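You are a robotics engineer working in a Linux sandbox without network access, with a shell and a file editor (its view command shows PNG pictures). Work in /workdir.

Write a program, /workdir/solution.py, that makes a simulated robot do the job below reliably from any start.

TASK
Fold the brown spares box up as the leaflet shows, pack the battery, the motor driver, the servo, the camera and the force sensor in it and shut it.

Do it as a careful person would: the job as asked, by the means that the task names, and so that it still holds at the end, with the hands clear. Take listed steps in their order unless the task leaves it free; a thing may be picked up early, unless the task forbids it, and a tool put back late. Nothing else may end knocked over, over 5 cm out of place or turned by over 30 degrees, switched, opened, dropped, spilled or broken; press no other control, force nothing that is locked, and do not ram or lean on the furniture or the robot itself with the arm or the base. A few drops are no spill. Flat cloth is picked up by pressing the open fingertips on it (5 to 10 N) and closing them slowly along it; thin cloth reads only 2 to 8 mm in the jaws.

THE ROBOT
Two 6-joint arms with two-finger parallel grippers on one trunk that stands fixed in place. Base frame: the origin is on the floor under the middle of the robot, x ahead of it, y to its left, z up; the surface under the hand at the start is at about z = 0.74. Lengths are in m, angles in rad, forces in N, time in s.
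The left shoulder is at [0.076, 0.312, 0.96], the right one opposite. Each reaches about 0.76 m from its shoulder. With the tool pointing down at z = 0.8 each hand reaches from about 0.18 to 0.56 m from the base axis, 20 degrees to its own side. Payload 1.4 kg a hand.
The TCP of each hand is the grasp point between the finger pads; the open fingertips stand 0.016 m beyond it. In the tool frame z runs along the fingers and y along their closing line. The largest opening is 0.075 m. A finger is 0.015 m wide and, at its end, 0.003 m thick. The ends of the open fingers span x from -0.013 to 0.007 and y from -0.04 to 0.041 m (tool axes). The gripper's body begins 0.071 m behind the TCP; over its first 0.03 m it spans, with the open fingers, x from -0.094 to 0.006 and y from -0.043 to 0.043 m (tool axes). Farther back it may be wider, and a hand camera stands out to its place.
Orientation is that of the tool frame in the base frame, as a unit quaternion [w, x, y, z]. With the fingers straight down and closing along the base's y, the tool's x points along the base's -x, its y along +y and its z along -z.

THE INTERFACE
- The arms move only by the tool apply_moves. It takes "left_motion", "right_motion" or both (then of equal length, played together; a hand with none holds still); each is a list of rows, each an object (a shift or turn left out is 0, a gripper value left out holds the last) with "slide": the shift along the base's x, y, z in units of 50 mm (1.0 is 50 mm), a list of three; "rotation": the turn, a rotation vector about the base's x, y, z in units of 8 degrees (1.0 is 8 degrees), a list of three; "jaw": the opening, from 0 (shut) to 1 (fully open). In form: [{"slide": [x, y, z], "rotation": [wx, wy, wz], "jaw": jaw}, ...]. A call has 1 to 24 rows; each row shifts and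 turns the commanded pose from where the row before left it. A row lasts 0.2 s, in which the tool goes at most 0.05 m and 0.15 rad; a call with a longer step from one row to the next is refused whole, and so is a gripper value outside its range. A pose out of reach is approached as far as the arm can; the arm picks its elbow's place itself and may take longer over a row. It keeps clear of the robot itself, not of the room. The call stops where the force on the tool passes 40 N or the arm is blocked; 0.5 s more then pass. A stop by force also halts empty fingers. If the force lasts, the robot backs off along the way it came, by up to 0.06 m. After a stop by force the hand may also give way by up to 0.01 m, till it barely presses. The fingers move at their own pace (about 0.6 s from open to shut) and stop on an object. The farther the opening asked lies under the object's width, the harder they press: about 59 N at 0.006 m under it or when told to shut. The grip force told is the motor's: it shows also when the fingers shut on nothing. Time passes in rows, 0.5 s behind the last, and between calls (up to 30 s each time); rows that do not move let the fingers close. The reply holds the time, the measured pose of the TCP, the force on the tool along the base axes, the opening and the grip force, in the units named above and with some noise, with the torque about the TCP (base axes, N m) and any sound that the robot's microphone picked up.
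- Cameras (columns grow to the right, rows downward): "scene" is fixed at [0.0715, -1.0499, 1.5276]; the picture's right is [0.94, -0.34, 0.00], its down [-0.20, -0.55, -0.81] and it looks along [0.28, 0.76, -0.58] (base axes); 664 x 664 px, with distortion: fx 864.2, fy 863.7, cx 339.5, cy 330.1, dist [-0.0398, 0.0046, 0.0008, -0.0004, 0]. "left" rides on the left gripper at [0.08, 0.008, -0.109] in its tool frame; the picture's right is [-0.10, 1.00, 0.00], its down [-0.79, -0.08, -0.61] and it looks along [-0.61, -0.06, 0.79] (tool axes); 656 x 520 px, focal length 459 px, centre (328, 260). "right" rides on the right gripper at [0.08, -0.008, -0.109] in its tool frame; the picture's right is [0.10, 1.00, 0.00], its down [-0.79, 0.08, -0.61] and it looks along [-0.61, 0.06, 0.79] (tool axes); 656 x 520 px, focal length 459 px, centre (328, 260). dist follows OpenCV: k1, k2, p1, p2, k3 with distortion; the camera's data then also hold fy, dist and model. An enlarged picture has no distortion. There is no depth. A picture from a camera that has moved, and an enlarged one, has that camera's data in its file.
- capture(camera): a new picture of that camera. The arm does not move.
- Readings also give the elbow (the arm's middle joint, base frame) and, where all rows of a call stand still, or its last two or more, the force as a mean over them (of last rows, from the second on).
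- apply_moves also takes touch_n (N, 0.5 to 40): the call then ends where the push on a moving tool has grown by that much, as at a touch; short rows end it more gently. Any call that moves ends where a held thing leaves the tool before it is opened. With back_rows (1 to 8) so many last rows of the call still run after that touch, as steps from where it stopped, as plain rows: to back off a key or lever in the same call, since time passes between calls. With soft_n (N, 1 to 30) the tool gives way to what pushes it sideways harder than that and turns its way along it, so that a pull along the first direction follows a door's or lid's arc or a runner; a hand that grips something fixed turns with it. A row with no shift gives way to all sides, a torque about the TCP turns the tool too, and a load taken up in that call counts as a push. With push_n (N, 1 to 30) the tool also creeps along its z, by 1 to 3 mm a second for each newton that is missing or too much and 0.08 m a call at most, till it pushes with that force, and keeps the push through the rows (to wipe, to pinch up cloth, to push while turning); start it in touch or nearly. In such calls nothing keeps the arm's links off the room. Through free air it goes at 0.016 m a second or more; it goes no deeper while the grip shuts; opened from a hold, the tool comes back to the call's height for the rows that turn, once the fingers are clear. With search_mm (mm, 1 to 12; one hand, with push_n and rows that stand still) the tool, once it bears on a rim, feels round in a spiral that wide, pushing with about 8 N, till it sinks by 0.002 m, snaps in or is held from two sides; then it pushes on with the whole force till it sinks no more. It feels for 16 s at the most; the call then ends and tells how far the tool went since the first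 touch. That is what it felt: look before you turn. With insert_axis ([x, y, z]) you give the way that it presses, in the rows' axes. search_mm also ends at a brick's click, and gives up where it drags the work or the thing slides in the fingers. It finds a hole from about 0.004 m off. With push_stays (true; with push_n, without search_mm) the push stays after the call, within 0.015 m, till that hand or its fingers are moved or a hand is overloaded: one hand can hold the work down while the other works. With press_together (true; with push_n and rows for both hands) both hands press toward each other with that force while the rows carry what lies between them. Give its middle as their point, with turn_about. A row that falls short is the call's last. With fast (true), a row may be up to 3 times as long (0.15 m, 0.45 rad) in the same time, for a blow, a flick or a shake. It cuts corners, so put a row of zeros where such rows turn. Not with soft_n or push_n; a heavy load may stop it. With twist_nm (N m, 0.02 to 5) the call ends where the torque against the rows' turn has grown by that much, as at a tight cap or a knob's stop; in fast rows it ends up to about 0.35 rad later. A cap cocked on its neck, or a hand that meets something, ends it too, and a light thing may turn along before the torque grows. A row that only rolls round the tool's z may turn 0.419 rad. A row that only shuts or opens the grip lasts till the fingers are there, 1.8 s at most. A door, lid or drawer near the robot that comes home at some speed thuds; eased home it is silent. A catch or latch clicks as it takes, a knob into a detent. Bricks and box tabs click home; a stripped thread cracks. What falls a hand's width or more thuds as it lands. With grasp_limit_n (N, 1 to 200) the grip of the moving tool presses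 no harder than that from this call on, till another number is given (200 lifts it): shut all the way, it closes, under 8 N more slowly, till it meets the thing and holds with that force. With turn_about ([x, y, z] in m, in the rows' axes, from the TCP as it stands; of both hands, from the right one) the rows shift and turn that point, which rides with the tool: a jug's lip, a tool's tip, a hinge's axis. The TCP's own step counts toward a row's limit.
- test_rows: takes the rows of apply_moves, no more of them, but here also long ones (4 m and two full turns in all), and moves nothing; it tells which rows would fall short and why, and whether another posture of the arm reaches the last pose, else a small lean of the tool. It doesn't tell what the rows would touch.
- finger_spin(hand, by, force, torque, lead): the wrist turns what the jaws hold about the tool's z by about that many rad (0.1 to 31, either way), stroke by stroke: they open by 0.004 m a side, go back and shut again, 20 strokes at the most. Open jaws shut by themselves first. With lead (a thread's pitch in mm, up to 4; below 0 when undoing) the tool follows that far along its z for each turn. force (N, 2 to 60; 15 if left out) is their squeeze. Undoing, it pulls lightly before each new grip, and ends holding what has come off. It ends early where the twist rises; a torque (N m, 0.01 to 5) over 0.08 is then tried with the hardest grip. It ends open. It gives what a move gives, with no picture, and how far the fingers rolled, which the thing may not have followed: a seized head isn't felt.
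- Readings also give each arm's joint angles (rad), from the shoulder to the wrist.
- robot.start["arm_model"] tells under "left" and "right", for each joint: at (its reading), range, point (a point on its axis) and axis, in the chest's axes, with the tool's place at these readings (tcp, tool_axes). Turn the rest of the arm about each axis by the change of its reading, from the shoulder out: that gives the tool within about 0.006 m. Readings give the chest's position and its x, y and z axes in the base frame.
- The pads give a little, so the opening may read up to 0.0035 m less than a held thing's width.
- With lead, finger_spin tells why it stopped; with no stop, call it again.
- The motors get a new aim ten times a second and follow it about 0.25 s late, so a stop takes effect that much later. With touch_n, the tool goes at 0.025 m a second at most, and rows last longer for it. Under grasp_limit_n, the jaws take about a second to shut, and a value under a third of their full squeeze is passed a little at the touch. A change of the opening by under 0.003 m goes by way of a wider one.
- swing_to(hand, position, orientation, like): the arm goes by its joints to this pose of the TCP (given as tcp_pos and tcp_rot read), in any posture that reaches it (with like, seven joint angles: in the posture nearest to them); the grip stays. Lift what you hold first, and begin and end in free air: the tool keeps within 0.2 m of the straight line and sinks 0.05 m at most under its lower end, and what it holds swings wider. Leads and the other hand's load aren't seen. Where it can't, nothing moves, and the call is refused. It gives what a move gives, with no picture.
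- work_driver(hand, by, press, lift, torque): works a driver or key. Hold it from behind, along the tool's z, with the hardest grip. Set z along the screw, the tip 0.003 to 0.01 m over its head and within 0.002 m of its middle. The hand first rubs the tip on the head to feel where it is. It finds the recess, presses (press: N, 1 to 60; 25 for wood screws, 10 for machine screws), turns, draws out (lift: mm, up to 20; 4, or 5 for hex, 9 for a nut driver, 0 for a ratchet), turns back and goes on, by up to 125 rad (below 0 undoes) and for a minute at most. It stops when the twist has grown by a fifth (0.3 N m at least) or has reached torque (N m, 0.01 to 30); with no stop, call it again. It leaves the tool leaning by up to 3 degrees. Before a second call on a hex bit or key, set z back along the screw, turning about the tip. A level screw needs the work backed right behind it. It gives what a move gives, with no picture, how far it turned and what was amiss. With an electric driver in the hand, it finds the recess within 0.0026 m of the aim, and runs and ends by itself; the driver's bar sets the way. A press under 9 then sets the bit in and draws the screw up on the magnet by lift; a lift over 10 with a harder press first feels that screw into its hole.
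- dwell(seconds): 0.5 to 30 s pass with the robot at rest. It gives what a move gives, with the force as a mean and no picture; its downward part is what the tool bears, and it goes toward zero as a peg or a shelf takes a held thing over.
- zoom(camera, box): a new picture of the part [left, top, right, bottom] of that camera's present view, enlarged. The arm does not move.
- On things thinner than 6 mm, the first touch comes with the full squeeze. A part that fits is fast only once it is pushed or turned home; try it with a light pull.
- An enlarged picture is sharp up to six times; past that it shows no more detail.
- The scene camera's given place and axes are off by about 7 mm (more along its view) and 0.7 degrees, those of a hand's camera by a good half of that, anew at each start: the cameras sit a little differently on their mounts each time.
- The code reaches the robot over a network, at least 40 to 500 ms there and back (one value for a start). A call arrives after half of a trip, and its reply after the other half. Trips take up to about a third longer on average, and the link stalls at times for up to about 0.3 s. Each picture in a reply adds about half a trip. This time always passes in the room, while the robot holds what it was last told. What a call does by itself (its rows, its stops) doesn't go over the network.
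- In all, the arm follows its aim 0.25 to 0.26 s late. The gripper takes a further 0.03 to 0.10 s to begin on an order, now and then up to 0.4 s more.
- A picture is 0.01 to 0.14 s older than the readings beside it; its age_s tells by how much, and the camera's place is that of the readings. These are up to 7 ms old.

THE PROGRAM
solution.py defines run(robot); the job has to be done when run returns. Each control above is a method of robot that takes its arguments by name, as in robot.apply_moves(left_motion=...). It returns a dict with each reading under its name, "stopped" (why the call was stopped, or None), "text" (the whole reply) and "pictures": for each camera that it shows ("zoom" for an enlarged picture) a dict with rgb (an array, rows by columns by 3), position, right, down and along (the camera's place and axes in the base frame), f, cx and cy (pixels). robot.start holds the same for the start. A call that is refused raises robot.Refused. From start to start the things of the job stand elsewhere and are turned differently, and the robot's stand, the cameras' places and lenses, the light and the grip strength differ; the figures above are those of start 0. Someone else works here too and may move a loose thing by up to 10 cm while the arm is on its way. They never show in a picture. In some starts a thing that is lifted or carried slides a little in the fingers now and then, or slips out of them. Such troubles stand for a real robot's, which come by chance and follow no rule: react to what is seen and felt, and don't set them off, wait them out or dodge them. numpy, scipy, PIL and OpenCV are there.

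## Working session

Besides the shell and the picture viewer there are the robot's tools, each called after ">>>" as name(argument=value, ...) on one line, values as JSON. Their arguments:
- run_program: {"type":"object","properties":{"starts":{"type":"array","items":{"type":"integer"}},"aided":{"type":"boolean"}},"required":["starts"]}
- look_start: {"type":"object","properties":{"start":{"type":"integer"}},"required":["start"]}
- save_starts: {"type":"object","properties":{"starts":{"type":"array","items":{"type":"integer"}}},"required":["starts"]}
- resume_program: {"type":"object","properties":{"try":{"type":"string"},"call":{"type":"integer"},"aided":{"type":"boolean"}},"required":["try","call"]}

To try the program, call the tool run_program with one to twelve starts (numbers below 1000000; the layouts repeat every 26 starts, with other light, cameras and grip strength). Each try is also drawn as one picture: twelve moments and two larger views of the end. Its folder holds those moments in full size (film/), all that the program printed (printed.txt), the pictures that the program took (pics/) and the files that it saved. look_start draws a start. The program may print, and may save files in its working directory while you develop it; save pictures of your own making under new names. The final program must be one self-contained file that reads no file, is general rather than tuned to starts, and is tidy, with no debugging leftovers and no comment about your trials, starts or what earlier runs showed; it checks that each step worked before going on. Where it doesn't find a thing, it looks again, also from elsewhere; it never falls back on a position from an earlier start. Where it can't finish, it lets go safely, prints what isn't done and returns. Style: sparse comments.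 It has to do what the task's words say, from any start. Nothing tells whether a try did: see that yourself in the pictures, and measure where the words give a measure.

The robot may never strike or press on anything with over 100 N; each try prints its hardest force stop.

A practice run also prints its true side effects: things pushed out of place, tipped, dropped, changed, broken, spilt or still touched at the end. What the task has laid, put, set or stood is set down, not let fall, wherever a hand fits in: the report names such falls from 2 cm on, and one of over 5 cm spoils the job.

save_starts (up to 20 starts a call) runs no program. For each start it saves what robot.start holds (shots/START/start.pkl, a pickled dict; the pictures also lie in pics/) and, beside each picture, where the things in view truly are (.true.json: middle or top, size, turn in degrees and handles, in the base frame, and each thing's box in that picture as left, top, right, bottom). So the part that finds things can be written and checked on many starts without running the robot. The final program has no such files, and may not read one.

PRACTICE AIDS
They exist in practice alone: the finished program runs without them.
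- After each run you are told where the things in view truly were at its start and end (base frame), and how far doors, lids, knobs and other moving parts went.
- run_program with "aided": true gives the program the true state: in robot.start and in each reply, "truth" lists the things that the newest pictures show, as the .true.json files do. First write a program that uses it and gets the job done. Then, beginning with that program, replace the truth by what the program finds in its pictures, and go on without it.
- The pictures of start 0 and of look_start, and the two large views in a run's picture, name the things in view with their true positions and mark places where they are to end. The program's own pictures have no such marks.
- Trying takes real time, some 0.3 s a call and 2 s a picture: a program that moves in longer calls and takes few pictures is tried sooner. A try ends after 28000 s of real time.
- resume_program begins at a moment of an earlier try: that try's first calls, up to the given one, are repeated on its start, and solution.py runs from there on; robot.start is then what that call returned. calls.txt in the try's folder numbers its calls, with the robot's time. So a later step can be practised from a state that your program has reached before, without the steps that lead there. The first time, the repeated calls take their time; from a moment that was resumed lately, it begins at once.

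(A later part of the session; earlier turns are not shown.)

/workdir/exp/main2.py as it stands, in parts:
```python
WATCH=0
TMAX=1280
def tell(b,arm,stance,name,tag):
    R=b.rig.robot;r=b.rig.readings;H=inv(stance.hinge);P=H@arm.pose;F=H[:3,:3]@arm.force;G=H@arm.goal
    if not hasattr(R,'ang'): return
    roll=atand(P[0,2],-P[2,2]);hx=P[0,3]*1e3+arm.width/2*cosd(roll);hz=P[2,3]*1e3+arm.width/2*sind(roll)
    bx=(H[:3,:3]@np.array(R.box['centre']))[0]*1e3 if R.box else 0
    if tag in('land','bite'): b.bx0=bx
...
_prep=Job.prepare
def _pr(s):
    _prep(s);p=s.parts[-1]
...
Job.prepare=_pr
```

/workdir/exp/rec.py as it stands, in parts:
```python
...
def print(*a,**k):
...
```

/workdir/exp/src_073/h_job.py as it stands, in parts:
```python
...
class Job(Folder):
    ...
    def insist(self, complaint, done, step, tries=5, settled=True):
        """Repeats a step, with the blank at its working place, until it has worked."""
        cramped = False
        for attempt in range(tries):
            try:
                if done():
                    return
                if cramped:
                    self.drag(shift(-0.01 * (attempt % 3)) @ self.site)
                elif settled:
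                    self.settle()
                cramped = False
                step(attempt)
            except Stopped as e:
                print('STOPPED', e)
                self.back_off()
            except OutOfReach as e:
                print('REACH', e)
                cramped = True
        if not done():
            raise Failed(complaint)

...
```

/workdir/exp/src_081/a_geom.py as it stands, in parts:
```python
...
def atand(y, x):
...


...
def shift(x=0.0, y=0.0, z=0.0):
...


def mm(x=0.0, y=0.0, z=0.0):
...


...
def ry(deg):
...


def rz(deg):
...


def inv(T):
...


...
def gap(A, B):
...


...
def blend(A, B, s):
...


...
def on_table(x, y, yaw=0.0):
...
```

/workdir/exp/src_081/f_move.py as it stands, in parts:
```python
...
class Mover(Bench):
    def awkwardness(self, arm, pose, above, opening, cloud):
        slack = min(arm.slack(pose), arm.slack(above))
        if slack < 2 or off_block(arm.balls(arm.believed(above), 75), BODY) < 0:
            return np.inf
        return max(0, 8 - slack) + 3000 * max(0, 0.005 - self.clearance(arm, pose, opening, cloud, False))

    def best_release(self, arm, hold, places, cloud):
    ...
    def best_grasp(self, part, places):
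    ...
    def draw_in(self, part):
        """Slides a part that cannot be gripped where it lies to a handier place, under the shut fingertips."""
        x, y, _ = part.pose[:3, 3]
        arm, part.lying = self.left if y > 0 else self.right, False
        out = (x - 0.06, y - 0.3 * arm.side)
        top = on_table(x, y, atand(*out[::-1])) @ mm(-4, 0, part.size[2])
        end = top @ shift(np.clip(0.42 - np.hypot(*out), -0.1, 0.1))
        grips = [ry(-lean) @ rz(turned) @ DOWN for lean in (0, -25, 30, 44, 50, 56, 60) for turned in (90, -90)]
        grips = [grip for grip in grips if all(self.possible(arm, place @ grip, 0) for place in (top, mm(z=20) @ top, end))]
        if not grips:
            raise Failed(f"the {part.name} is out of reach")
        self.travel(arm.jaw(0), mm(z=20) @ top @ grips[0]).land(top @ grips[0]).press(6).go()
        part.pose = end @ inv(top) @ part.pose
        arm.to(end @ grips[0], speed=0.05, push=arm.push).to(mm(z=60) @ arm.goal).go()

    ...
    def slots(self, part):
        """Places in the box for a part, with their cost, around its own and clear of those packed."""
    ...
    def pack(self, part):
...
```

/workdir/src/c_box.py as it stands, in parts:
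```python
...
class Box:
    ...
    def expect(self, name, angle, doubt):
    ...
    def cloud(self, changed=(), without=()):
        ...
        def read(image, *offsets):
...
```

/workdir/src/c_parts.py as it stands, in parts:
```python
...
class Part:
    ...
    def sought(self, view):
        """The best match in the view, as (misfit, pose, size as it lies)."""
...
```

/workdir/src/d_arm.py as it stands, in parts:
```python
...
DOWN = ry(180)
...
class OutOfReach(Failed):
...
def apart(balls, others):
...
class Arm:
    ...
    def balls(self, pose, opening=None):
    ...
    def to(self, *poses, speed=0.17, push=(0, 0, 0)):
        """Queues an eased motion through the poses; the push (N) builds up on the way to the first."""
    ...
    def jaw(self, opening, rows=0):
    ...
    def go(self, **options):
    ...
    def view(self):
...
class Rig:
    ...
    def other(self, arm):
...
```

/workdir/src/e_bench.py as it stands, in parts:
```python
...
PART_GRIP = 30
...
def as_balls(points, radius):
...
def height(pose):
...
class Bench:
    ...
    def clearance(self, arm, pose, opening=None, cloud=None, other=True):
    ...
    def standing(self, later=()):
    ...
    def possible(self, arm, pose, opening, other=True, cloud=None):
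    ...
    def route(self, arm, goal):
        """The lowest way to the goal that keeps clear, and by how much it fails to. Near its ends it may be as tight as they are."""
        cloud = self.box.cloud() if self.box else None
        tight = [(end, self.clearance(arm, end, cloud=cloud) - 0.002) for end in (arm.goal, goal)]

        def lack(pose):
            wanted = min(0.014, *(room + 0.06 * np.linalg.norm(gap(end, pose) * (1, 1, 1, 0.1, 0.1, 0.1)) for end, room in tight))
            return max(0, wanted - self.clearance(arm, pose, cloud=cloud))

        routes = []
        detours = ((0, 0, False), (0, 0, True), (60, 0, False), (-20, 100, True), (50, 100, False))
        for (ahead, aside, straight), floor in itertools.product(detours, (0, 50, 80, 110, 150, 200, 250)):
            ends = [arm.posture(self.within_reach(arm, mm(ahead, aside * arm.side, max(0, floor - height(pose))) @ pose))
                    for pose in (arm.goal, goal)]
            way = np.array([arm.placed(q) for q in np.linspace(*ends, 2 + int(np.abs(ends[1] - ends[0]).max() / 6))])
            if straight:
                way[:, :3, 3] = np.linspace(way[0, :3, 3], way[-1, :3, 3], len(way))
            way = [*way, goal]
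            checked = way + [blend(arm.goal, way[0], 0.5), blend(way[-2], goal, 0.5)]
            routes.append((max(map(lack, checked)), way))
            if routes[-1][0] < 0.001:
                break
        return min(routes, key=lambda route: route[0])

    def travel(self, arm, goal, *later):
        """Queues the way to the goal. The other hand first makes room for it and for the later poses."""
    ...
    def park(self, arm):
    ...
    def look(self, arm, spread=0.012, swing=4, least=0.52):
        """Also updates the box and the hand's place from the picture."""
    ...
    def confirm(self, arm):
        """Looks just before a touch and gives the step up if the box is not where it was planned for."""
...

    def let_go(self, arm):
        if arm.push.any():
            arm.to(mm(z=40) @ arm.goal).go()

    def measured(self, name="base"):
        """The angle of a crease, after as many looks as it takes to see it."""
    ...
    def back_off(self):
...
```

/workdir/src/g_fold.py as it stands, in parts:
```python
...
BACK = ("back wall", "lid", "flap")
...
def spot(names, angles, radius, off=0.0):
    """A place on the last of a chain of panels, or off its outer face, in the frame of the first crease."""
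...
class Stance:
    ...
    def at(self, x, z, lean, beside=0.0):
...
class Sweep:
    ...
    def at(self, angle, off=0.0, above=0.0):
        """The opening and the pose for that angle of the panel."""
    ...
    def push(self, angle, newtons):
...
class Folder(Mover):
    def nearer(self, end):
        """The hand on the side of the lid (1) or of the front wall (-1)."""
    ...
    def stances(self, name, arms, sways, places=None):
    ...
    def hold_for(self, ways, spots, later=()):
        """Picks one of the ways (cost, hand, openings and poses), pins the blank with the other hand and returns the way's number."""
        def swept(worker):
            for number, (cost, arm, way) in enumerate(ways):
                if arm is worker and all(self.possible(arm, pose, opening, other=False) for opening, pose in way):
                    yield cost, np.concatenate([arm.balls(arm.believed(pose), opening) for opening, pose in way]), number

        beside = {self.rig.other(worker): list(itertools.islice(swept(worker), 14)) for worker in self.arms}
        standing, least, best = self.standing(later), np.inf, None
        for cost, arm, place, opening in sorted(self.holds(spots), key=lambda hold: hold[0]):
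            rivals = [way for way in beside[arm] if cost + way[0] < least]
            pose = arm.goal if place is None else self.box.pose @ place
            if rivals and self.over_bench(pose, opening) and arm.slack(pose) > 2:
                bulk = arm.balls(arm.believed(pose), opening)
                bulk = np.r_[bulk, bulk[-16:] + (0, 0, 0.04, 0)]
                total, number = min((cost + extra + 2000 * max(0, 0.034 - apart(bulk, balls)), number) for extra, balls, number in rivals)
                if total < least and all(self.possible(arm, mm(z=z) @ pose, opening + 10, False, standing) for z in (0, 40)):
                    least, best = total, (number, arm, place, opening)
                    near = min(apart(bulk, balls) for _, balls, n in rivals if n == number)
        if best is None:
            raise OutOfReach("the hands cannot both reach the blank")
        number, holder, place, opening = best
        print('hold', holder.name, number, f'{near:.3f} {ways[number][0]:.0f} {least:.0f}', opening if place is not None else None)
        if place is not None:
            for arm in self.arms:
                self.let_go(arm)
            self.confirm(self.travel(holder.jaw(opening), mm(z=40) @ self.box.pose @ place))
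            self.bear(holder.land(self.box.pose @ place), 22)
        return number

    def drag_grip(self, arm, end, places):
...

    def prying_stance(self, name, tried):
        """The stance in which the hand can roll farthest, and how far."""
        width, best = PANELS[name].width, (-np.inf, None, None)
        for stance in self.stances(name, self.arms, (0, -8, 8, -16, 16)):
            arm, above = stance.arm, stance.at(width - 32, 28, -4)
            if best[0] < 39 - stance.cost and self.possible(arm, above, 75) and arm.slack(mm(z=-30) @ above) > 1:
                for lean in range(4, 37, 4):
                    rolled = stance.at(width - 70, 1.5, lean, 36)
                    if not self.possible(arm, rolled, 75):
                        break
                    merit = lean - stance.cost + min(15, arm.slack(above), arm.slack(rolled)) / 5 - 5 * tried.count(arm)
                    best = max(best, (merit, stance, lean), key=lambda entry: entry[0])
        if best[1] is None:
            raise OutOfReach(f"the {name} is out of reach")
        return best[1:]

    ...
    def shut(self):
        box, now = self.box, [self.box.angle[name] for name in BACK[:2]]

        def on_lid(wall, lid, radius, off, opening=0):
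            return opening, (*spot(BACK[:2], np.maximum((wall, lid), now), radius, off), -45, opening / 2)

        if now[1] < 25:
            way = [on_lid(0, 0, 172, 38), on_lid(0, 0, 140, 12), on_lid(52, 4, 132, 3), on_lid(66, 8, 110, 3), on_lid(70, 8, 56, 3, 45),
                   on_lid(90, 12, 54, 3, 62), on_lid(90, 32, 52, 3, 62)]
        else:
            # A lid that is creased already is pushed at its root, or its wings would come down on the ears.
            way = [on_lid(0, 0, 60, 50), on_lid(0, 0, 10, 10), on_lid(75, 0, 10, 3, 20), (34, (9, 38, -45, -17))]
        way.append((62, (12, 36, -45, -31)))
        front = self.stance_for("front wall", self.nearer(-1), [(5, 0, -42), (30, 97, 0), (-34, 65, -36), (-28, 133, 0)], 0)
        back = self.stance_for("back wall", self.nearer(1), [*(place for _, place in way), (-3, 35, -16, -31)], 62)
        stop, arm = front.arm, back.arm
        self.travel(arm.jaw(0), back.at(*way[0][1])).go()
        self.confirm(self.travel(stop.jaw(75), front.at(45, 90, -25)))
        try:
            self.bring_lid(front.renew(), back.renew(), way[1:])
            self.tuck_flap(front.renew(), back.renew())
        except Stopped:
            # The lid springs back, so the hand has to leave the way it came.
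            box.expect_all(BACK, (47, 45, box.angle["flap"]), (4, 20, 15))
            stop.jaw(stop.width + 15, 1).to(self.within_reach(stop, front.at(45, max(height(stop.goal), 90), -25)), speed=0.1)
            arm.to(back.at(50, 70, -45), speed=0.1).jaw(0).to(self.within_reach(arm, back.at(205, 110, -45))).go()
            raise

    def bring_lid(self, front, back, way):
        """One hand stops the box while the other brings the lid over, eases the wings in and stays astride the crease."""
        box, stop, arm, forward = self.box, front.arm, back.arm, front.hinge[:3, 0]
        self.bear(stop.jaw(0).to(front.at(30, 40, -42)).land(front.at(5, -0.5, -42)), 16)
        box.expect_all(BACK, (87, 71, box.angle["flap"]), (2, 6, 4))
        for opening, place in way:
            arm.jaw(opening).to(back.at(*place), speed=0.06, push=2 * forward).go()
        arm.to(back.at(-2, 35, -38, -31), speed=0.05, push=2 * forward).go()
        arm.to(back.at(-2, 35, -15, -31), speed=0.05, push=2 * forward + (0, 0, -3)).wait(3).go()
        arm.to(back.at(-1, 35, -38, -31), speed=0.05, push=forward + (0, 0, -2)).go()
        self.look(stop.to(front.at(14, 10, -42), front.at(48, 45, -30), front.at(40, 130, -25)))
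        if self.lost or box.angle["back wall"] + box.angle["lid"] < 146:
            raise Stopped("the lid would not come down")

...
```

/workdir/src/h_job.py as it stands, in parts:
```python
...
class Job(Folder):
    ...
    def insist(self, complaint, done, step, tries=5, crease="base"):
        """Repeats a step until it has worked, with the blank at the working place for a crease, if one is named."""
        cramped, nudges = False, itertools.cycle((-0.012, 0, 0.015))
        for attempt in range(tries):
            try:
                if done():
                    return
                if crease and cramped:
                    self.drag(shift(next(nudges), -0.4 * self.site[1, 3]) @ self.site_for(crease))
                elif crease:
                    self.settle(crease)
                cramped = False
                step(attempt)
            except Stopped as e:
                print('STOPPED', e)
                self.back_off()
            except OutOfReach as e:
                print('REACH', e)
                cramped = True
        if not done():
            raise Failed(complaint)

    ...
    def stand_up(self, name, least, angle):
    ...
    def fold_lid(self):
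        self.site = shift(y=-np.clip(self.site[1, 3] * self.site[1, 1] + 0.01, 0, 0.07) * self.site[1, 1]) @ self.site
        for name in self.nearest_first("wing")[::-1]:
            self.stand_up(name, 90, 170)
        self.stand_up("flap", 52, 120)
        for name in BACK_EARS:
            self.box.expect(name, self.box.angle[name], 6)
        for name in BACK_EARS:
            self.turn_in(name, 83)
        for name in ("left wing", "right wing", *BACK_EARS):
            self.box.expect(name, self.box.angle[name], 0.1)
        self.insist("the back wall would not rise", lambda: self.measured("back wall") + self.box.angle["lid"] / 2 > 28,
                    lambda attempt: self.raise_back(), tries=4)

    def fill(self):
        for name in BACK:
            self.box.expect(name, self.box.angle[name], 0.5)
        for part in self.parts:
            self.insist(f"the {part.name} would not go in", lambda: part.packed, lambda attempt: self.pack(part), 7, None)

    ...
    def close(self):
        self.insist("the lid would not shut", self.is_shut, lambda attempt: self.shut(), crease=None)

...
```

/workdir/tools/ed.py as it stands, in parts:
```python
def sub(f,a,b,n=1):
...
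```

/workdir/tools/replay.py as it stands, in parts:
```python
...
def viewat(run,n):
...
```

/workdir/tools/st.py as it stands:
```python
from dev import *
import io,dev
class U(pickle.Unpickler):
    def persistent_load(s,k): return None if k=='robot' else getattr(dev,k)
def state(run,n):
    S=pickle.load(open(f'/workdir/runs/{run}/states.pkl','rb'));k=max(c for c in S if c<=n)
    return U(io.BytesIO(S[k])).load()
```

View /workdir/v/a.png

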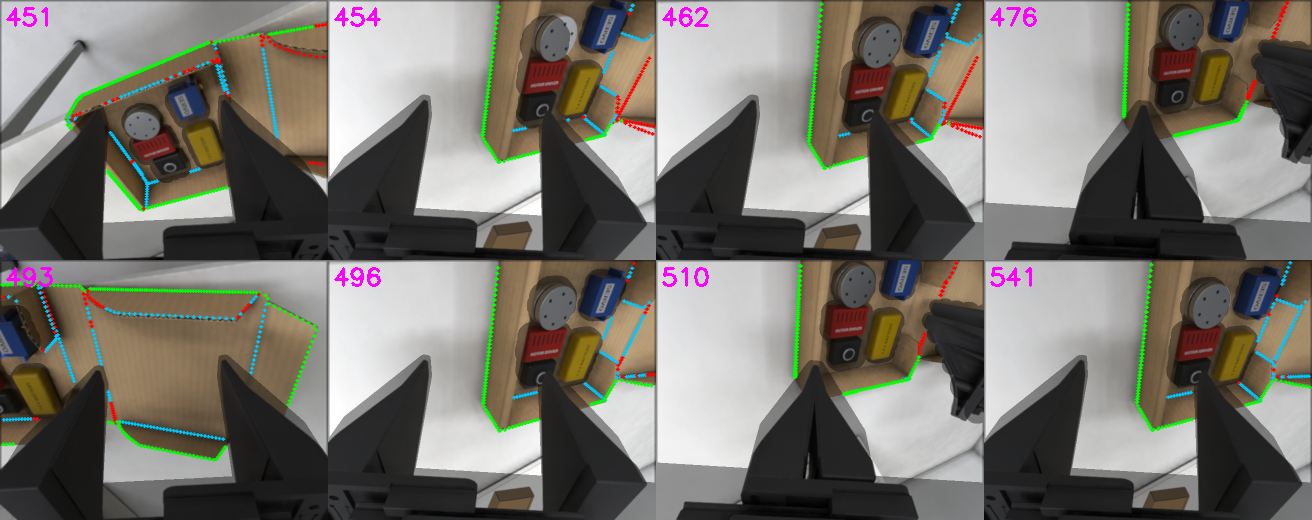

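```bash
cd /workdir && cp -r src exp/src_083 && python3 - <<'E'
import sys;sys.path.insert(0,'tools')
from ed import *
sub('f_move.py',"""        return max(0, 8 - slack) + 3000 * max(0, 0.005 - self.clearance(arm, pose, opening, cloud, False))
""","""        room = min(apart(arm.balls(blend(pose, above, share))[-16:], as_balls(cloud, 0.003)) for share in (0, 0.5, 1))
        cost = max(0, 8 - slack) + 3000 * max(0, 0.005 - self.clearance(arm, pose, opening, cloud, False))
        return cost + 2000 * max(0, 0.018 - room) if room > 0.003 else np.inf
""")
sub('f_move.py',"""        grips = [grip for grip in grips if all(self.possible(arm, place @ grip, 0) for place in (top, mm(z=20) @ top, end))]
""","""        cloud = self.standing()
        grips = [grip for grip in grips if all(self.possible(arm, place @ grip, 0, cloud=cloud) for place in (top, mm(z=20) @ top, end))]
""")
sub('e_bench.py',"""            wanted = min(0.014, *(room + 0.06 * np.linalg.norm(gap(end, pose) * (1, 1, 1, 0.1, 0.1, 0.1)) for end, room in tight))
""","""            reaches = [(room, np.linalg.norm(gap(end, pose) * (1, 1, 1, 0.1, 0.1, 0.1))) for end, room in tight]
            wanted = min(0.014, *(min(max(room, 0) + 0.06 * far, room + 0.25 * far) for room, far in reaches))
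""")
sub('e_bench.py',"""        cloud = self.box.cloud()
        for i in np.argsort(costs):
            if height(poses[i][1]) > 45 and self.possible(arm, poses[i][1], 75, cloud=cloud + (0, 0, 0.012)):
                return costs[i], poses[i][1]
""","""        cloud, mate = self.box.cloud(), self.rig.other(arm)
        for i in np.argsort(costs):
            pose = poses[i][1]
            if height(pose) > 45 and self.possible(arm, pose, 75, cloud=cloud + (0, 0, 0.012)):
                if not mate.push.any() or apart(arm.balls(pose, 75), mate.balls(mate.goal)) > 0.04:
                    return costs[i], pose
""")
sub('e_bench.py',"""        self.let_go(arm)
        return self.travel(arm, pose).jaw(75, 1)
""","""        self.let_go(arm)
        if self.rig.other(arm).push.any() and self.route(arm, pose)[0] > 0.001:
            self.let_go(self.rig.other(arm))
        return self.travel(arm, pose).jaw(75, 1)
""")
sub('e_bench.py',"""    def let_go(self, arm):
        if arm.push.any():
            arm.to(mm(z=40) @ arm.goal).go()
""","""    def let_go(self, *arms):
        for arm in arms or self.arms:
            if arm.push.any():
                arm.to(mm(z=40) @ arm.goal).go()
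""")
s=open('src/g_fold.py').read()
import re
s,n=re.subn(r"( +)for arm in self.arms:\n +self.let_go\(arm\)\n",r"\1self.let_go()\n",s);print(n)
open('src/g_fold.py','w').write(s)
sub('h_job.py',"""        self.stand_up("flap", 52, 120)
""","""        self.stand_up("flap", 52, 120)
        self.let_go()
""")
sub('h_job.py',"""            try:
                if done():
""","""            try:
                if cramped:
                    self.let_go()
                if done():
""")
E
cat > /tmp/a.py <<'E'
import sys;sys.path.insert(0,'tools')
from st import *
np.set_printoptions(precision=3,suppress=True,linewidth=200)
b=state('083_start56',365)
print(b.box.pose[:2,3])
for pi,yaw in ((4,0),(0,0),(0,45),(0,90),(0,135)):
    p=b.parts[pi];keep=p.pose;p.packed=False;pl=b.slots(p);print(p.name,yaw)
    if pi==0: b.parts[4].lying=False
    for y in (0.16,0.22,0.28,0.34):
        row=[]
        for x in (0.54,0.58,0.62,0.66,0.70,0.74):
            p.pose=on_table(x,y,yaw)
            arm,h=b.best_grasp(p,pl)
            row.append('   --------' if arm is None else f"{arm.name[0]}{h.turned:4d}{h.pitch:4d}{h.sway:3d}")
        print(y,' | '.join(row),flush=True)
E
time ./py /tmp/a.py
```

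```text
3
[ 0.383 -0.024]
force sensor 0
0.16 l  75   0  0 | l 285 -22  0 | l 300 -30  0 | l 330 -37  0 | l 345 -44  0 |    --------
0.22 l  75   0  0 | l 105   0  0 | l 330 -22  0 | l 345 -30  0 | l  15 -44  0 |    --------
0.28 l 285   0  0 | l 105   0  0 | l   0 -22  0 | l   0 -30  0 | l  15 -44  0 | l 330 -44 14
0.34 l 270   0  0 | l 120   0  0 | l   0 -22  0 | l   0 -30  0 | l 345 -44  0 | l  30 -44-14
battery 0
0.16 l  10 -12  8 | l  10 -30  8 | l -20 -30-14 | l -20 -44  0 | l   0 -44  0 |    --------
0.22 l -10 -12-14 | l -20 -22  0 | l -20 -22  0 | l   0 -44  0 | l   0 -44  0 |    --------
0.28 l   0 -12  0 | l   0 -12  0 | l   0 -22  0 | l   0 -30  0 | l   0 -44  0 | l  20 -44-14
0.34 l   0 -12  0 | l   0 -12  0 | l   0 -22  0 | l   0 -30  0 | l   0 -44  0 | l -20 -44 14
battery 45
0.16 l   0 -12  0 | l   0 -22  0 | l   0 -22 -8 | l   0 -30-14 | l -10 -44-14 |    --------
0.22 l  20   0  0 | l  10 -22  0 | l   0 -30  0 | l   0 -30-14 | l   0 -44-14 |    --------
0.28 l  20   0  0 | l  10 -12  0 | l   0 -30  0 | l   0 -30 -8 | l   0 -44 -8 | l -20 -44-14
0.34 l  10   0  0 | l   0 -12  0 | l -10 -22  0 | l   0 -30 -8 | l   0 -37-14 |    --------
battery 90
0.16 l 180   0  0 | l   0   0 -8 | l   0   0-14 | l 190 -37 14 | l 270 -44  0 |    --------
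0.22 l   0   0  0 | l 180   0  8 | l 180   0 14 | l 190 -30 14 | l 270 -44  0 |    --------
0.28 l   0   0  0 | l 180   0  8 | l 180   0 14 | l 190 -37 14 | l 270 -44  0 |    --------
0.34 l 180   0  0 | l 180   0  8 | l 180   0 14 | l -10 -30-14 | l 270 -44  0 |    --------
battery 135
0.16 l 160 -12  0 | l 180 -22  0 | l 180 -30  0 | l 180 -44  0 | l 180 -44  8 |    --------
0.22 l 180 -12  0 | l 180 -12  0 | l 180 -30  0 | l 180 -30  8 | l 180 -37 14 |    --------
0.28 l 180   0  0 | l 180 -12  0 | l 180 -30  0 | l 180 -30  8 | l 180 -37 14 | l 200 -44 14
0.34 l 180   0  0 | l 180 -12  0 | l 180 -30  0 | l 180 -30  8 | l 180 -44  8 |    --------
real	0m47.963s
user	0m48.075s
sys	0m0.056s
```

```bash
cd /workdir && cat > /tmp/a.py <<'E'
import sys;sys.path.insert(0,'tools')
from st import *
np.set_printoptions(precision=3,suppress=True,linewidth=200)
b=state('083_start56',365);self=b;part=b.parts[4];part.lying=False;cloud=b.standing()
for y in (0.1,0.16,0.22,0.28,0.34):
    row=[]
    for x in (0.70,0.73,0.76,0.79):
        arm=b.left;out = (x - 0.06, y - 0.3 * arm.side)
        top = on_table(x, y, atand(*out[::-1])) @ mm(-4, 0, part.size[2])
        end = top @ shift(np.clip(0.42 - np.hypot(*out), -0.1, 0.1))
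        G=[(lean,t,ry(-lean) @ rz(t) @ DOWN) for lean in (0, -25, 30, 44, 50, 56, 60) for t in (90, -90)]
        r=[]
        for c,e in ((None,end),(cloud,end),(cloud,blend(top,end,.5))):
            r.append(next((l for l,t,grip in G if all(self.possible(arm, place @ grip, 0,cloud=c) for place in (top, mm(z=20) @ top, e))),None))
        row.append(str(r))
    print(y,' | '.join(row))
E
./py /tmp/a.py; grep -a -h "^site" runs/08[013]_*/log.txt | cut -c1-200
```

```text
0.1 [44, None, 44] | [44, 44, 44] | [56, None, 56] | [None, None, None]
0.16 [44, None, 44] | [44, None, 44] | [50, None, 50] | [None, None, None]
0.22 [30, 30, 30] | [44, 44, 44] | [50, 50, 50] | [56, 56, 56]
0.28 [30, 30, 30] | [44, 44, 44] | [44, 44, 44] | [56, 56, 56]
0.34 [30, 30, 30] | [44, 44, 44] | [44, 44, 44] | [56, 56, 56]
site 0.22178067592413134 [380.  30.] [-61.71  87.13  84.1   -9.36 -34.91] [ 299.16  353.49  655.14  351.33  545.08 -398.82  261.78 -260.97  541.97  295.9 ]
site 0.31600000000000017 [402.  30.] [-62.62 -58.63  56.96  90.53  46.47] [ 474.71  331.82  506.89  249.45  563.93 -350.25  482.38 -395.08  667.33  235.85]
site 0.17443669023602645 [380.  30.] [-64.68 -59.73  65.83 180.72 -64.2 ] [ 486.7   239.88  397.89  294.85  373.43 -355.37  569.03 -419.87  477.32  313.72]
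site 0.27600000000000013 [380.  30.] [-65.18 -30.56 100.21  72.33 -40.53] [ 400.76  305.76  550.06  274.02  695.47 -295.47  377.89 -360.18  376.79  396.8 ]
site 0.27200000000000013 [380.  80.] [ 56.19 -25.35 -64.92 -18.66  39.7 ] [ 426.07  543.59  471.57  455.55  339.87 -105.9   350.49 -185.45  339.22  527.2 ]
site 0.21800000000000005 [380.  30.] [-55.   -42.75  53.33 -54.39  36.63] [ 261.39  322.97  437.18  394.62  451.45 -297.05  272.93   31.25  312.46  474.12]
site 0.3260000000000002 [412.  30.] [-62.65 -64.16  52.02  30.85 -66.86] [ 349.73  -31.62  452.56  248.63  407.74 -411.32  352.88 -335.81  400.08  325.59]
site 0.27400000000000013 [380.  30.] [ 68.84 -59.91  47.54  65.29  67.66] [ 634.54  354.93  423.3   318.57  442.42 -294.61  330.2  -316.96  545.58  464.82]
site 0.27600000000000013 [380.  30.] [ 56.26 -59.43 -65.77  24.77 -65.4 ] [ 710.68  234.87  338.02  227.08  318.92  -75.54  379.26 -280.54  421.21  331.76]
site 0.17200000000000001 [380.  30.] [-29.98 -35.86  15.21  86.1  -43.22] [ 246.43  345.81  329.4   401.4   341.05 -268.08  217.14 -291.29  543.74  135.54]
site 0.18200000000000002 [380.  30.] [-7.96 53.15  8.94 23.54 20.02] [ 251.13  384.74  380.12  490.65  210.68 -189.35  380.25 -276.43  597.02  230.36]
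site 0.27400000000000013 [380.  30.] [ 10.39 138.4  -58.67  42.56 -61.76] [ 560.53  363.13  701.57  381.21  322.62 -171.67  311.13 -286.39  352.99  337.01]
site 0.22286137587984547 [380.  30.] [-60.5   82.88  83.42 -10.99 -36.12] [ 297.73  353.69  651.22  349.64  544.33 -397.93  262.86 -258.92  540.72  295.43]
site 0.27800000000000014 [380.  10.] [  1.86  79.47  17.44 -43.51  37.83] [ 414.9   419.1   680.03  314.49  441.15 -282.13  335.53 -214.97  504.01  439.78]
site 0.2423755542293531 [380.  30.] [ 27.42 -66.93  73.64 120.52 -67.36] [ 635.04  246.23  297.23   25.83  282.74 -368.14  362.34 -436.31  282.38  204.76]
site 0.21800000000000005 [380.  30.] [-56.85 -43.39  49.74 -53.06  35.04] [ 262.98  321.94  439.03  393.73  450.65 -293.5   271.62   31.55  314.02  472.51]
site 0.23200000000000007 [380.  30.] [-53.22  27.13  93.58 115.48 -63.74] [ 447.68  384.27  539.84  401.29  480.34 -353.92  291.97 -376.07  430.11  291.39]
site 0.3240000000000002 [410.  80.] [-2.79 80.27 23.5  -4.81  6.11] [ 508.08  481.66  651.6   493.44  410.14 -226.37  489.82 -172.63  628.22  401.62]
site 0.3300000000000002 [416.  30.] [-58.79 -26.48  73.35 121.54  55.78] [ 368.55  104.18  631.26  238.35  375.46 -367.79  570.4  -430.35  667.32  365.43]
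site 0.27400000000000013 [380.  30.] [-58.69  36.72  95.43   5.88  76.94] [ 425.31  279.65  615.14  308.14  360.52 -367.89  351.78 -260.43  665.26  175.98]
site 0.22400000000000006 [380.  70.] [ 55.23 120.43  -1.27 -62.48  23.22] [ 638.58  218.49  527.85  435.45  289.1  -332.31  278.33 -202.67  365.14  378.08]
site 0.31600000000000017 [402.  30.] [-62.58 -58.96  56.62  93.03  46.59] [ 474.41  332.22  506.65  249.78  562.72 -349.98  481.9  -397.56  667.37  236.98]
site 0.22000000000000006 [380.  30.] [-66.41 -59.12  66.34 181.77 -66.24] [ 487.85  234.07  399.05  295.9   373.04 -355.83  570.27 -420.6   477.66  318.07]
site 0.27400000000000013 [380.  30.] [-65.96 -29.86 102.23  72.26 -42.14] [ 401.38  303.99  549.1   272.41  695.44 -298.97  376.51 -361.78  377.85  395.27]
site 0.27000000000000013 [380.  80.] [ 53.99 -25.31 -66.71 -16.88  37.59] [ 427.43  541.32  472.74  454.86  339.39 -107.52  349.2  -186.98  340.52  525.08]
site 0.3260000000000002 [412.  30.] [-60.82 -65.76  53.59  30.09 -64.6 ] [ 350.5   -33.44  455.14  248.67  408.86 -414.42  355.58 -338.42  402.39  325.37]
site 0.27400000000000013 [380.  30.] [ 72.31 -60.57  44.77  64.15  68.67] [ 638.29  354.85  426.41  318.86  440.84 -292.26  330.39 -315.83  548.47  463.31]
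site 0.27600000000000013 [380.  30.] [ 53.87 -60.1  -65.7   25.38 -62.91] [ 708.79  236.96  337.15  229.06  318.2   -77.72  379.08 -280.94  422.35  333.98]
site 0.17200000000000001 [380.  10.] [ -8.35 -10.84  -4.43  64.84 -38.8 ] [ 239.4   346.32  323.49  406.63  340.02 -267.45  215.89 -285.41  544.92  140.49]
site 0.18200000000000002 [380.  30.] [-7.44 52.86  8.48 23.53 18.94] [ 249.59  382.82  377.4   490.33  209.46 -187.44  380.7  -276.51  595.94  230.15]
site 0.23000000000000007 [380.  70.] [ 83.81 -42.15   3.89  44.88 -39.65] [ 595.9   469.07  527.19  361.82  299.13 -190.78  528.79 -244.1   326.91  437.81]
site 0.28600000000000014 [380.  30.] [-64.15  92.83  64.59  43.94  99.39] [ 388.45  332.21  657.52  398.44  364.78 -323.53  508.99 -323.19  733.97  314.57]
site 0.27600000000000013 [380.  80.] [ 18.32  85.01   7.35 -12.66  -8.53] [ 534.7   483.08  653.84  444.45  407.35 -211.98  495.93 -153.28  386.28  478.64]
```

```bash
cd /workdir && python3 - <<'E'
import sys;sys.path.insert(0,'tools')
from ed import *
sub('f_move.py',"np.hypot(*out), -0.1, 0.1)","np.hypot(*out), -0.06, 0.1)")
sub('g_fold.py',"""    def prying_stance(self""","""    def tow(self, goal):
        \"\"\"Slides the folded tray to the goal by its front wall.\"\"\"
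        box, arm = self.box, self.nearer(-1)
        for stance in self.stances("front wall", [arm], (0, -10, 10, -20, 20, -30, 30)):
            grip = inv(box.pose) @ stance.at(-3.5, 33, 0)
            if all(self.possible(arm, mm(z=z) @ pose @ grip, 40) for pose in (box.pose, goal) for z in (0, 50)):
                break
        else:
            raise OutOfReach("the tray is out of reach")
        self.park(self.rig.other(arm)).go()
        self.confirm(self.travel(arm.jaw(75), mm(z=50) @ box.pose @ grip))
        arm.jaw(40).to(box.pose @ grip, speed=0.08).go().jaw(0, 1).go(grasp_limit_n=PART_GRIP)
        box.pose, self.lost = goal, True
        arm.to(goal @ grip, speed=0.06).jaw(40, 3).to(mm(z=50) @ goal @ grip).go()
        self.back_off()

    def prying_stance(self""")
sub('g_fold.py',"""            way = [on_lid(0, 0, 172, 38), on_lid(0, 0, 140, 12), on_lid(52""","""            behind = (spot(BACK, (*now, box.angle["flap"]), 40)[0] + 40, max(on_lid(0, 0, 172, 38)[1][1], 4), -45, 0)
            way = [(0, behind), on_lid(0, 0, 140, 12), on_lid(52""")
sub('g_fold.py',"""        self.look(stop.to(front.at(14, 10, -42), front.at(48, 45, -30), front.at(40, 130, -25)))
""","""        view = self.look(stop.to(front.at(14, 10, -42), front.at(48, 45, -30), front.at(40, 130, -25)))
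""")
sub('g_fold.py',"""        if self.lost or box.angle["back wall"] + box.angle["lid"] < 146:""","""        if self.lost or len(view.parts) > 3 or box.angle["back wall"] + box.angle["lid"] < 146:""")
sub('h_job.py',"""    def fill(self):
""","""    def in_place(self):
        \"\"\"After an upset, sees how the lid stands and brings a displaced tray back.\"\"\"
        box = self.box
        if self.lost:
            self.measured()
            box.expect("back wall", box.angle["back wall"], 4.9)
            box.expect("back wall", self.measured("back wall"), 0.5)
        displaced = np.any(np.abs(gap(box.pose, self.site))[[0, 1, 5]] > (0.06, 0.07, 0.25))
        if displaced and not self.nearer(-1).load and box.angle["back wall"] + box.angle["lid"] < 120:
            self.tow(self.site)
            self.measured()
        return self

    def fill(self):
""")
sub('h_job.py',"lambda attempt: self.pack(part)","lambda attempt: self.in_place().pack(part)")
sub('h_job.py',"lambda attempt: self.shut(), crease=None)","lambda attempt: self.in_place().shut(), 6, None)")
E
grep -a -h -A1 "^#.* r -14,-12[0-9],131" runs/083_*/log.txt | grep fit | cut -c1-150
cat > /tmp/a.py <<'E'
import sys;sys.path.insert(0,'tools')
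from st import *
b=state('083_start56',365);self=b;print(b.site[:2,3])
for p in b.parts: p.lying=False
class X(Exception):pass
def t(*a): raise X
b.travel=t
for yaw in (-14,0,14):
  print(yaw)
  for y in (-0.07,0,0.07):
    row=[]
    for x in (-0.06,-0.03,0,0.03,0.06,0.1):
        b.box.pose=shift(x,y)@b.site@rz(yaw)
        try: b.shut()
        except X: row.append('ok')
        except OutOfReach: row.append('--')
    print(y,row)
E
./py /tmp/a.py
```

```text
  #476 fit 92/131 box 413,-35,-3.9 cam -0,-0,6,18,-11,1 bw=87~2(19) lid=92~2 flap=40~4 rbe=83~0(91)
  #510 fit 90/124 box 410,-37,-4.0 cam -0,-0,5,18,-8,1 bw=87~2(8) lid=92~2 flap=4~4 rbe=83~0(91)
  #555 fit 169/170 box 393,-57,-3.1 cam 0,0,-1,-2,0,0 lid=71~1(72) flap=55~4(34) rbe=83~0(90)
  #468 fit 168/169 box 372,-20,-1.3 cam -0,0,-1,-3,0,0 lid=70~2(72) flap=37~4(35)
  #420 fit 171/172 box 390,-20,1.2 cam -0,0,-1,-4,1,0 lid=69~2(70) flap=37~4(34)
  #419 fit 168/169 box 398,-1,0.6 cam 0,0,-1,-2,4,-0 lid=72~1(72) flap=36~3(36)
  #386 fit 159/161 box 415,-14,3.2 cam -0,0,-2,-6,-4,0 lid=70~1(72) flap=42~4(35)
  #423 fit 166/166 box 380,-8,-2.3 cam -0,0,-1,-2,3,0 lid=67~2(68) flap=35~3(35)
  #427 fit 175/176 box 374,-21,1.8 cam -0,0,-1,-3,0,0 lid=70~1(71) flap=39~4(34)
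  #415 fit 168/169 box 382,-19,-2.2 cam 0,0,-0,-0,-0,-0 lid=69~2(70) flap=39~4(35)
  #422 fit 163/164 box 387,-14,3.1 cam -0,0,-1,-3,-0,0 lid=70~2(71) flap=37~3(35)
  #379 fit 171/172 box 392,-0,0.9 cam -0,0,0,0,0,-0 lid=70~1(71) flap=37~4(37)
[ 0.38 -0.01]
-14
-0.07 ['ok', 'ok', 'ok', 'ok', 'ok', 'ok']
0 ['ok', 'ok', 'ok', 'ok', 'ok', 'ok']
0.07 ['ok', 'ok', 'ok', 'ok', 'ok', '--']
0
-0.07 ['ok', 'ok', 'ok', 'ok', 'ok', 'ok']
0 ['ok', 'ok', 'ok', 'ok', 'ok', 'ok']
0.07 ['ok', 'ok', 'ok', 'ok', 'ok', 'ok']
14
-0.07 ['ok', 'ok', 'ok', 'ok', 'ok', 'ok']
0 ['ok', 'ok', 'ok', 'ok', 'ok', 'ok']
0.07 ['ok', 'ok', 'ok', 'ok', 'ok', 'ok']
```

```bash
cd /workdir && cat mk; sed -n 80,120p exp/rec.py; grep -l resumed exp/*.py | head; cat exp/main.py; cat > /tmp/a.py <<'E'
import sys;sys.path.insert(0,'tools')
from replay import *
for s,n in ((41,476),(41,510),(41,555),(42,468),(43,420),(44,419),(47,386),(48,423),(49,427),(59,415),(62,422),(63,379)):
    b,v=viewat(f'083_start{s}',n)
    print(s,n,[p.name for p in b.parts if p.sought(v)[0]<1.9])
E
./py /tmp/a.py
```

```text
#!/bin/bash
# mk NAME [RUNDIRPREFIX:CALL ...]
cat src/[a-y]_*.py exp/$1.py exp/rec.py > solution.py
shift
[ -n "$1" ] && python3 - "$@" <<'P' >> solution.py
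import pickle,glob,base64,sys
out=[]
for a in sys.argv[1:]:
    r,c=a.split(':');c=int(c);d=glob.glob(f'runs/{r}')[0]
    S=pickle.load(open(d+'/states.pkl','rb'));L=pickle.load(open(d+'/log.pkl','rb'))
    out.append((a,c,base64.b64encode(S[c])))
print('_SAVED=',out)
P
python3 -m py_compile solution.py
    try: _run(R)
    except Exception:
        print(_tb.format_exc())
    finally: _pk.dump(R.log,open('log.pkl','wb'));_pk.dump(_STATES,open('states.pkl','wb'));_pk.dump(_FITS,open('fits.pkl','wb'))
_play2=Rig.play
def _p2(s,**k):
    if s.readings['t']>globals().get('TMAX',1e9): raise SystemError('time cap')
    _play2(s,**k)
Rig.play=_p2
exp/f1.py
exp/f2.py
exp/f3.py
exp/f5.py
exp/f6.py
exp/f7.py
exp/f8.py
exp/f9.py
exp/rec.py
exp/rest.py
WATCH=0
TMAX=1600
def tell(b,arm,stance,name,tag):
    R=b.rig.robot;r=b.rig.readings;H=inv(stance.hinge);P=H@arm.pose;F=H[:3,:3]@arm.force;G=H@arm.goal
    if not hasattr(R,'ang'): return
    roll=atand(P[0,2],-P[2,2]);hx=P[0,3]*1e3+arm.width/2*cosd(roll);hz=P[2,3]*1e3+arm.width/2*sind(roll)
    bx=(H[:3,:3]@np.array(R.box['centre']))[0]*1e3 if R.box else 0
    if tag in('land','bite'): b.bx0=bx
    a='/'.join(f"{R.ang.get(n,0):.0f}{'' if n in R.fresh else '?'}" for n in (FRONT if name in FRONT else [name]))
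    print(f"Q {tag} a={a} r{roll:.0f} w{arm.width:.0f} F{F[0]:.0f},{F[2]:.0f} toe{hx:.0f},{hz:.0f} d{(P-G)[0,3]*1e3:.0f},{(P-G)[2,3]*1e3:.0f} box{bx-b.bx0:.0f}")
41 476 ['battery', 'motor driver', 'servo', 'camera', 'force sensor']
41 510 ['battery', 'motor driver', 'servo', 'camera', 'force sensor']
41 555 []
42 468 []
43 420 []
44 419 []
47 386 []
48 423 []
49 427 []
59 415 []
62 422 []
63 379 []
```

```bash
cd /workdir && sed -i 's/len(view.parts) > 3/len(view.parts) > 2/' src/g_fold.py && cp exp/main.py exp/main2.py && cat >> exp/main2.py <<'E'
_close=Job.close
def _cl(s):
    k=int(abs(s.rig.robot.start['left_tcp_pos'][0])*1e4)%4
    if k<2:
        print('TOWTEST',k)
        try: s.tow(shift(*((-0.02,-0.1),(0.03,0.08))[k])@s.site@rz((20,-18)[k]))
        except Failed as e: print('TOWFAIL',e);s.back_off()
    _close(s)
Job.close=_cl
E
./mk main2
```

```text
(no output)
```

>>> run_program(starts=[41,49,50,56,58,60,61,64,65,66,71,72], aided=true)

```text
start 41: the program ran to its end; ended at 1286 s after 510 calls; force stops 2, the hardest at 40 N; side effects: none; picture: runs/084_start41/film.png
truly, at the start (base frame, m): brown spares box middle [0.451, -0.12, 0.741], turned 11.0 degrees; battery middle [0.486, 0.326, 0.749], turned -126.0 degrees; brown spares box inside top [0.451, -0.118, 0.743], turned 11.0 degrees; motor driver middle [0.518, 0.244, 0.749], turned 60.0 degrees; servo middle [0.561, -0.354, 0.75], turned 102.0 degrees; camera middle [0.484, -0.401, 0.75], turned -113.0 degrees; force sensor middle [0.682, 0.232, 0.749], turned 113.0 degrees; brown spares box left front ear middle [0.359, -0.252, 0.741], turned to -0.0 degrees (shut 90.0, open 0.0); brown spares box lid flap middle [0.39, 0.191, 0.741], turned to 0.0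 degrees (shut 90.0, open 0.0); brown spares box inner wall middle [0.482, -0.282, 0.741], turned to -0.0 degrees (shut 90.0, open 0.0); brown spares box wall top middle [0.477, -0.256, 0.741], turned to -0.0 degrees (shut 90.0, open 0.0); brown spares box front wall middle [0.472, -0.229, 0.741], turned to -0.0 degrees (shut 90.0, open 0.0); brown spares box left lid wing middle [0.305, 0.075, 0.741], turned to 0.0 degrees (shut 90.0, open 0.0)
truly, at the end (base frame, m): brown spares box middle [0.408, -0.023, 0.741], turned 0.0 degrees; battery middle [0.442, 0.012, 0.752], turned -179.0 degrees; brown spares box inside top [0.408, -0.021, 0.743], turned 0.0 degrees; motor driver middle [0.413, -0.052, 0.752], turned 91.0 degrees; servo middle [0.363, 0.015, 0.753], turned 0.0 degrees; camera middle [0.46, -0.049, 0.753], turned -90.0 degrees; force sensor middle [0.371, -0.052, 0.752], turned 147.0 degrees; brown spares box left front ear middle [0.345, -0.106, 0.766], turned to 89.6 degrees (shut 90.0, open 0.0); brown spares box wall top middle [0.408, -0.106, 0.791], turned to 73.0 degrees (shut 90.0, open 0.0); brown spares box front wall middle [0.408, -0.109, 0.766], turned to 89.7 degrees (shut 90.0, open 0.0); brown spares box inner wall middle [0.408, -0.102, 0.768], turned to 105.7 degrees (shut 90.0, open 0.0); brown spares box lid flap middle [0.408, -0.098, 0.773], turned to 87.8 degrees (shut 90.0, open 0.0); brown spares box left back ear middle [0.343, 0.061, 0.766], turned to 89.6 degrees (shut 90.0, open 0.0); brown spares box back wall middle [0.407, 0.065, 0.766], turned to 87.4 degrees (shut 90.0, open 0.0); brown spares box right back ear middle [0.472, 0.061, 0.766], turned to 89.5 degrees (shut 90.0, open 0.0); brown spares box left side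 middle [0.316, -0.023, 0.766], turned to 89.1 degrees (shut 90.0, open 0.0)
truly, parts that move: brown spares box left front ear turns from 90 (shut) to 0 (open) degrees: -0 at the start, -12.2 to 147.2 on the way, 89.6 at the end; brown spares box lid flap turns from 90 (shut) to 0 (open) degrees: 0 at the start, 0 to 123 on the way, 87.8 at the end; brown spares box inner wall turns from 90 (shut) to 0 (open) degrees: -0 at the start, -0.1 to 124.2 on the way, 105.7 at the end; brown spares box wall top turns from 90 (shut) to 0 (open) degrees: -0 at the start, -0.7 to 82.3 on the way, 73 at the end; brown spares box front wall turns from 90 (shut) to 0 (open) degrees: -0 at the start, -0.2 to 90.9 on the way, 89.7 at the end; brown spares box left lid wing turns from 90 (shut) to 0 (open) degrees: 0 at the start, 0 to 172 on the way, 100.1 at the end; brown spares box left side turns from 90 (shut) to 0 (open) degrees: -0 at the start, -0 to 140.4 on the way, 89.1 at the end; brown spares box lid turns from 90 (shut) to 0 (open) degrees: -0 at the start, -0.6 to 91.7 on the way, 91.7 at the end

start 49: the program ran to its end; ended at 1224 s after 481 calls; force stops 0; side effects: none; picture: runs/084_start49/film.png
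truly, at the start (base frame, m): brown spares box middle [0.489, -0.053, 0.741], turned -5.0 degrees; battery middle [0.705, 0.239, 0.749], turned -147.0 degrees; brown spares box inside top [0.489, -0.051, 0.743], turned -5.0 degrees; motor driver middle [0.336, 0.229, 0.749], turned -151.0 degrees; servo middle [0.316, -0.077, 0.75], turned 102.0 degrees; camera middle [0.381, -0.28, 0.75], turned 143.0 degrees; force sensor middle [0.421, 0.333, 0.749], turned -54.0 degrees; brown spares box left lid wing middle [0.403, 0.175, 0.741], turned to 0.0 degrees (shut 90.0, open 0.0); brown spares box left back ear middle [0.384, 0.067, 0.741], turned to 0.0 degrees (shut 90.0, open 0.0); brown spares box lid middle [0.508, 0.163, 0.741], turned to 0.0 degrees (shut 90.0, open 0.0); brown spares box left side middle [0.374, -0.042, 0.741], turned to 0.0 degrees (shut 90.0, open 0.0); brown spares box left front ear middle [0.364, -0.155, 0.741], turned to -0.0 degrees (shut 90.0, open 0.0); brown spares box lid flap middle [0.517, 0.263, 0.741], turned to 0.0 degrees (shut 90.0, open 0.0); brown spares box back wall middle [0.499, 0.058, 0.741], turned to -0.0 degrees (shut 90.0, open 0.0); brown spares box front wall middle [0.479, -0.163, 0.741], turned to -0.0 degrees (shut 90.0, open 0.0); brown spares box right lid wing middle [0.613, 0.157, 0.741], turned to 0.0 degrees (shut 90.0, open 0.0)
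truly, at the end (base frame, m): brown spares box middle [0.378, -0.016, 0.741], turned 2.0 degrees; battery middle [0.413, 0.024, 0.752], turned -178.0 degrees; brown spares box inside top [0.378, -0.014, 0.743], turned 2.0 degrees; motor driver middle [0.378, -0.042, 0.752], turned 91.0 degrees; servo middle [0.338, 0.019, 0.753], turned -176.0 degrees; camera middle [0.429, -0.04, 0.753], turned -178.0 degrees; force sensor middle [0.331, -0.042, 0.752], turned -12.0 degrees; brown spares box wall top middle [0.381, -0.099, 0.79], turned to 75.7 degrees (shut 90.0, open 0.0); brown spares box left front ear middle [0.318, -0.101, 0.766], turned to 89.6 degrees (shut 90.0, open 0.0); brown spares box front wall middle [0.381, -0.102, 0.766], turned to 89.6 degrees (shut 90.0, open 0.0); brown spares box inner wall middle [0.381, -0.095, 0.768], turned to 103.2 degrees (shut 90.0, open 0.0); brown spares box lid flap middle [0.381, -0.091, 0.773], turned to 87.9 degrees (shut 90.0, open 0.0); brown spares box left back ear middle [0.311, 0.066, 0.766], turned to 89.5 degrees (shut 90.0, open 0.0); brown spares box back wall middle [0.376, 0.072, 0.766], turned to 87.3 degrees (shut 90.0, open 0.0); brown spares box right back ear middle [0.44, 0.07, 0.766], turned to 89.5 degrees (shut 90.0, open 0.0); brown spares box left lid wing middle [0.295, -0.015, 0.773], turned to 100.1 degrees (shut 90.0, open 0.0)
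truly, parts that move: brown spares box left lid wing turns from 90 (shut) to 0 (open) degrees: 0 at the start, 0 to 171.9 on the way, 100.1 at the end; brown spares box left back ear turns from 90 (shut) to 0 (open) degrees: 0 at the start, -1 to 172 on the way, 89.5 at the end; brown spares box lid turns from 90 (shut) to 0 (open) degrees: 0 at the start, -0.5 to 91.6 on the way, 91.6 at the end; brown spares box left side turns from 90 (shut) to 0 (open) degrees: 0 at the start, -0.3 to 141.2 on the way, 89.1 at the end; brown spares box left front ear turns from 90 (shut) to 0 (open) degrees: -0 at the start, -13.8 to 147.3 on the way, 89.6 at the end; brown spares box lid flap turns from 90 (shut) to 0 (open) degrees: 0 at the start, 0 to 122.5 on the way, 87.9 at the end; brown spares box back wall turns from 90 (shut) to 0 (open) degrees: -0 at the start, -0.6 to 90.5 on the way, 87.3 at the end; brown spares box front wall turns from 90 (shut) to 0 (open) degrees: -0 at the start, -0.2 to 90.8 on the way, 89.6 at the end

start 50: the program ran to its end; ended at 1172 s after 516 calls; force stops 1, the hardest at 40 N; side effects: none; picture: runs/084_start50/film.png
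truly, at the start (base frame, m): brown spares box middle [0.393, -0.016, 0.741], turned 30.0 degrees; brown spares box inside top [0.392, -0.014, 0.743], turned 30.0 degrees; motor driver middle [0.333, 0.411, 0.749], turned 12.0 degrees; servo middle [0.354, -0.263, 0.75], turned 141.0 degrees; camera middle [0.231, -0.284, 0.75], turned 178.0 degrees; force sensor middle [0.554, 0.15, 0.749], turned -1.0 degrees; brown spares box left side middle [0.293, -0.074, 0.741], turned to 0.0 degrees (shut 90.0, open 0.0); brown spares box right lid wing middle [0.373, 0.227, 0.741], turned to 0.0 degrees (shut 90.0, open 0.0); brown spares box lid middle [0.284, 0.171, 0.741], turned to 0.0 degrees (shut 90.0, open 0.0); brown spares box right back ear middle [0.437, 0.138, 0.741], turned to 0.0 degrees (shut 90.0, open 0.0); brown spares box left back ear middle [0.237, 0.021, 0.741], turned to 0.0 degrees (shut 90.0, open 0.0); brown spares box back wall middle [0.337, 0.08, 0.741], turned to -0.0 degrees (shut 90.0, open 0.0); brown spares box left front ear middle [0.35, -0.171, 0.741], turned to -0.0 degrees (shut 90.0, open 0.0); brown spares box lid flap middle [0.233, 0.258, 0.741], turned to 0.0 degrees (shut 90.0, open 0.0); brown spares box left lid wing middle [0.191, 0.121, 0.741], turned to 0.0 degrees (shut 90.0, open 0.0); brown spares box front wall middle [0.449, -0.111, 0.741], turned to -0.0 degrees (shut 90.0, open 0.0)
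truly, at the end (base frame, m): brown spares box middle [0.403, -0.02, 0.741], turned -3.0 degrees; battery middle [0.433, 0.018, 0.752], turned -3.0 degrees; brown spares box inside top [0.403, -0.018, 0.743], turned -3.0 degrees; motor driver middle [0.403, -0.046, 0.752], turned -94.0 degrees; servo middle [0.36, 0.017, 0.753], turned 178.0 degrees; camera middle [0.451, -0.047, 0.753], turned 87.0 degrees; force sensor middle [0.354, -0.041, 0.752], turned 147.0 degrees; brown spares box wall top middle [0.399, -0.103, 0.79], turned to 79.1 degrees (shut 90.0, open 0.0); brown spares box left front ear middle [0.336, -0.099, 0.766], turned to 89.6 degrees (shut 90.0, open 0.0); brown spares box front wall middle [0.398, -0.106, 0.766], turned to 89.5 degrees (shut 90.0, open 0.0); brown spares box lid flap middle [0.399, -0.095, 0.773], turned to 88.0 degrees (shut 90.0, open 0.0); brown spares box inner wall middle [0.399, -0.099, 0.767], turned to 99.9 degrees (shut 90.0, open 0.0); brown spares box left back ear middle [0.343, 0.067, 0.766], turned to 89.5 degrees (shut 90.0, open 0.0); brown spares box back wall middle [0.408, 0.068, 0.766], turned to 87.3 degrees (shut 90.0, open 0.0); brown spares box right back ear middle [0.472, 0.06, 0.766], turned to 89.6 degrees (shut 90.0, open 0.0); brown spares box lid middle [0.403, -0.012, 0.791], turned to 91.5 degrees (shut 90.0, open 0.0)
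truly, parts that move: brown spares box left side turns from 90 (shut) to 0 (open) degrees: 0 at the start, 0 to 137.3 on the way, 89.1 at the end; brown spares box right lid wing turns from 90 (shut) to 0 (open) degrees: 0 at the start, 0 to 172 on the way, 99.3 at the end; brown spares box lid turns from 90 (shut) to 0 (open) degrees: 0 at the start, -0.4 to 91.5 on the way, 91.5 at the end; brown spares box right back ear turns from 90 (shut) to 0 (open) degrees: 0 at the start, -24.7 to 172 on the way, 89.6 at the end; brown spares box left back ear turns from 90 (shut) to 0 (open) degrees: 0 at the start, -5.7 to 172 on the way, 89.5 at the end; brown spares box back wall turns from 90 (shut) to 0 (open) degrees: -0 at the start, -0.4 to 90.6 on the way, 87.3 at the end; brown spares box left front ear turns from 90 (shut) to 0 (open) degrees: -0 at the start, -5.7 to 145.6 on the way, 89.6 at the end; brown spares box lid flap turns from 90 (shut) to 0 (open) degrees: 0 at the start, 0 to 124.2 on the way, 88 at the end

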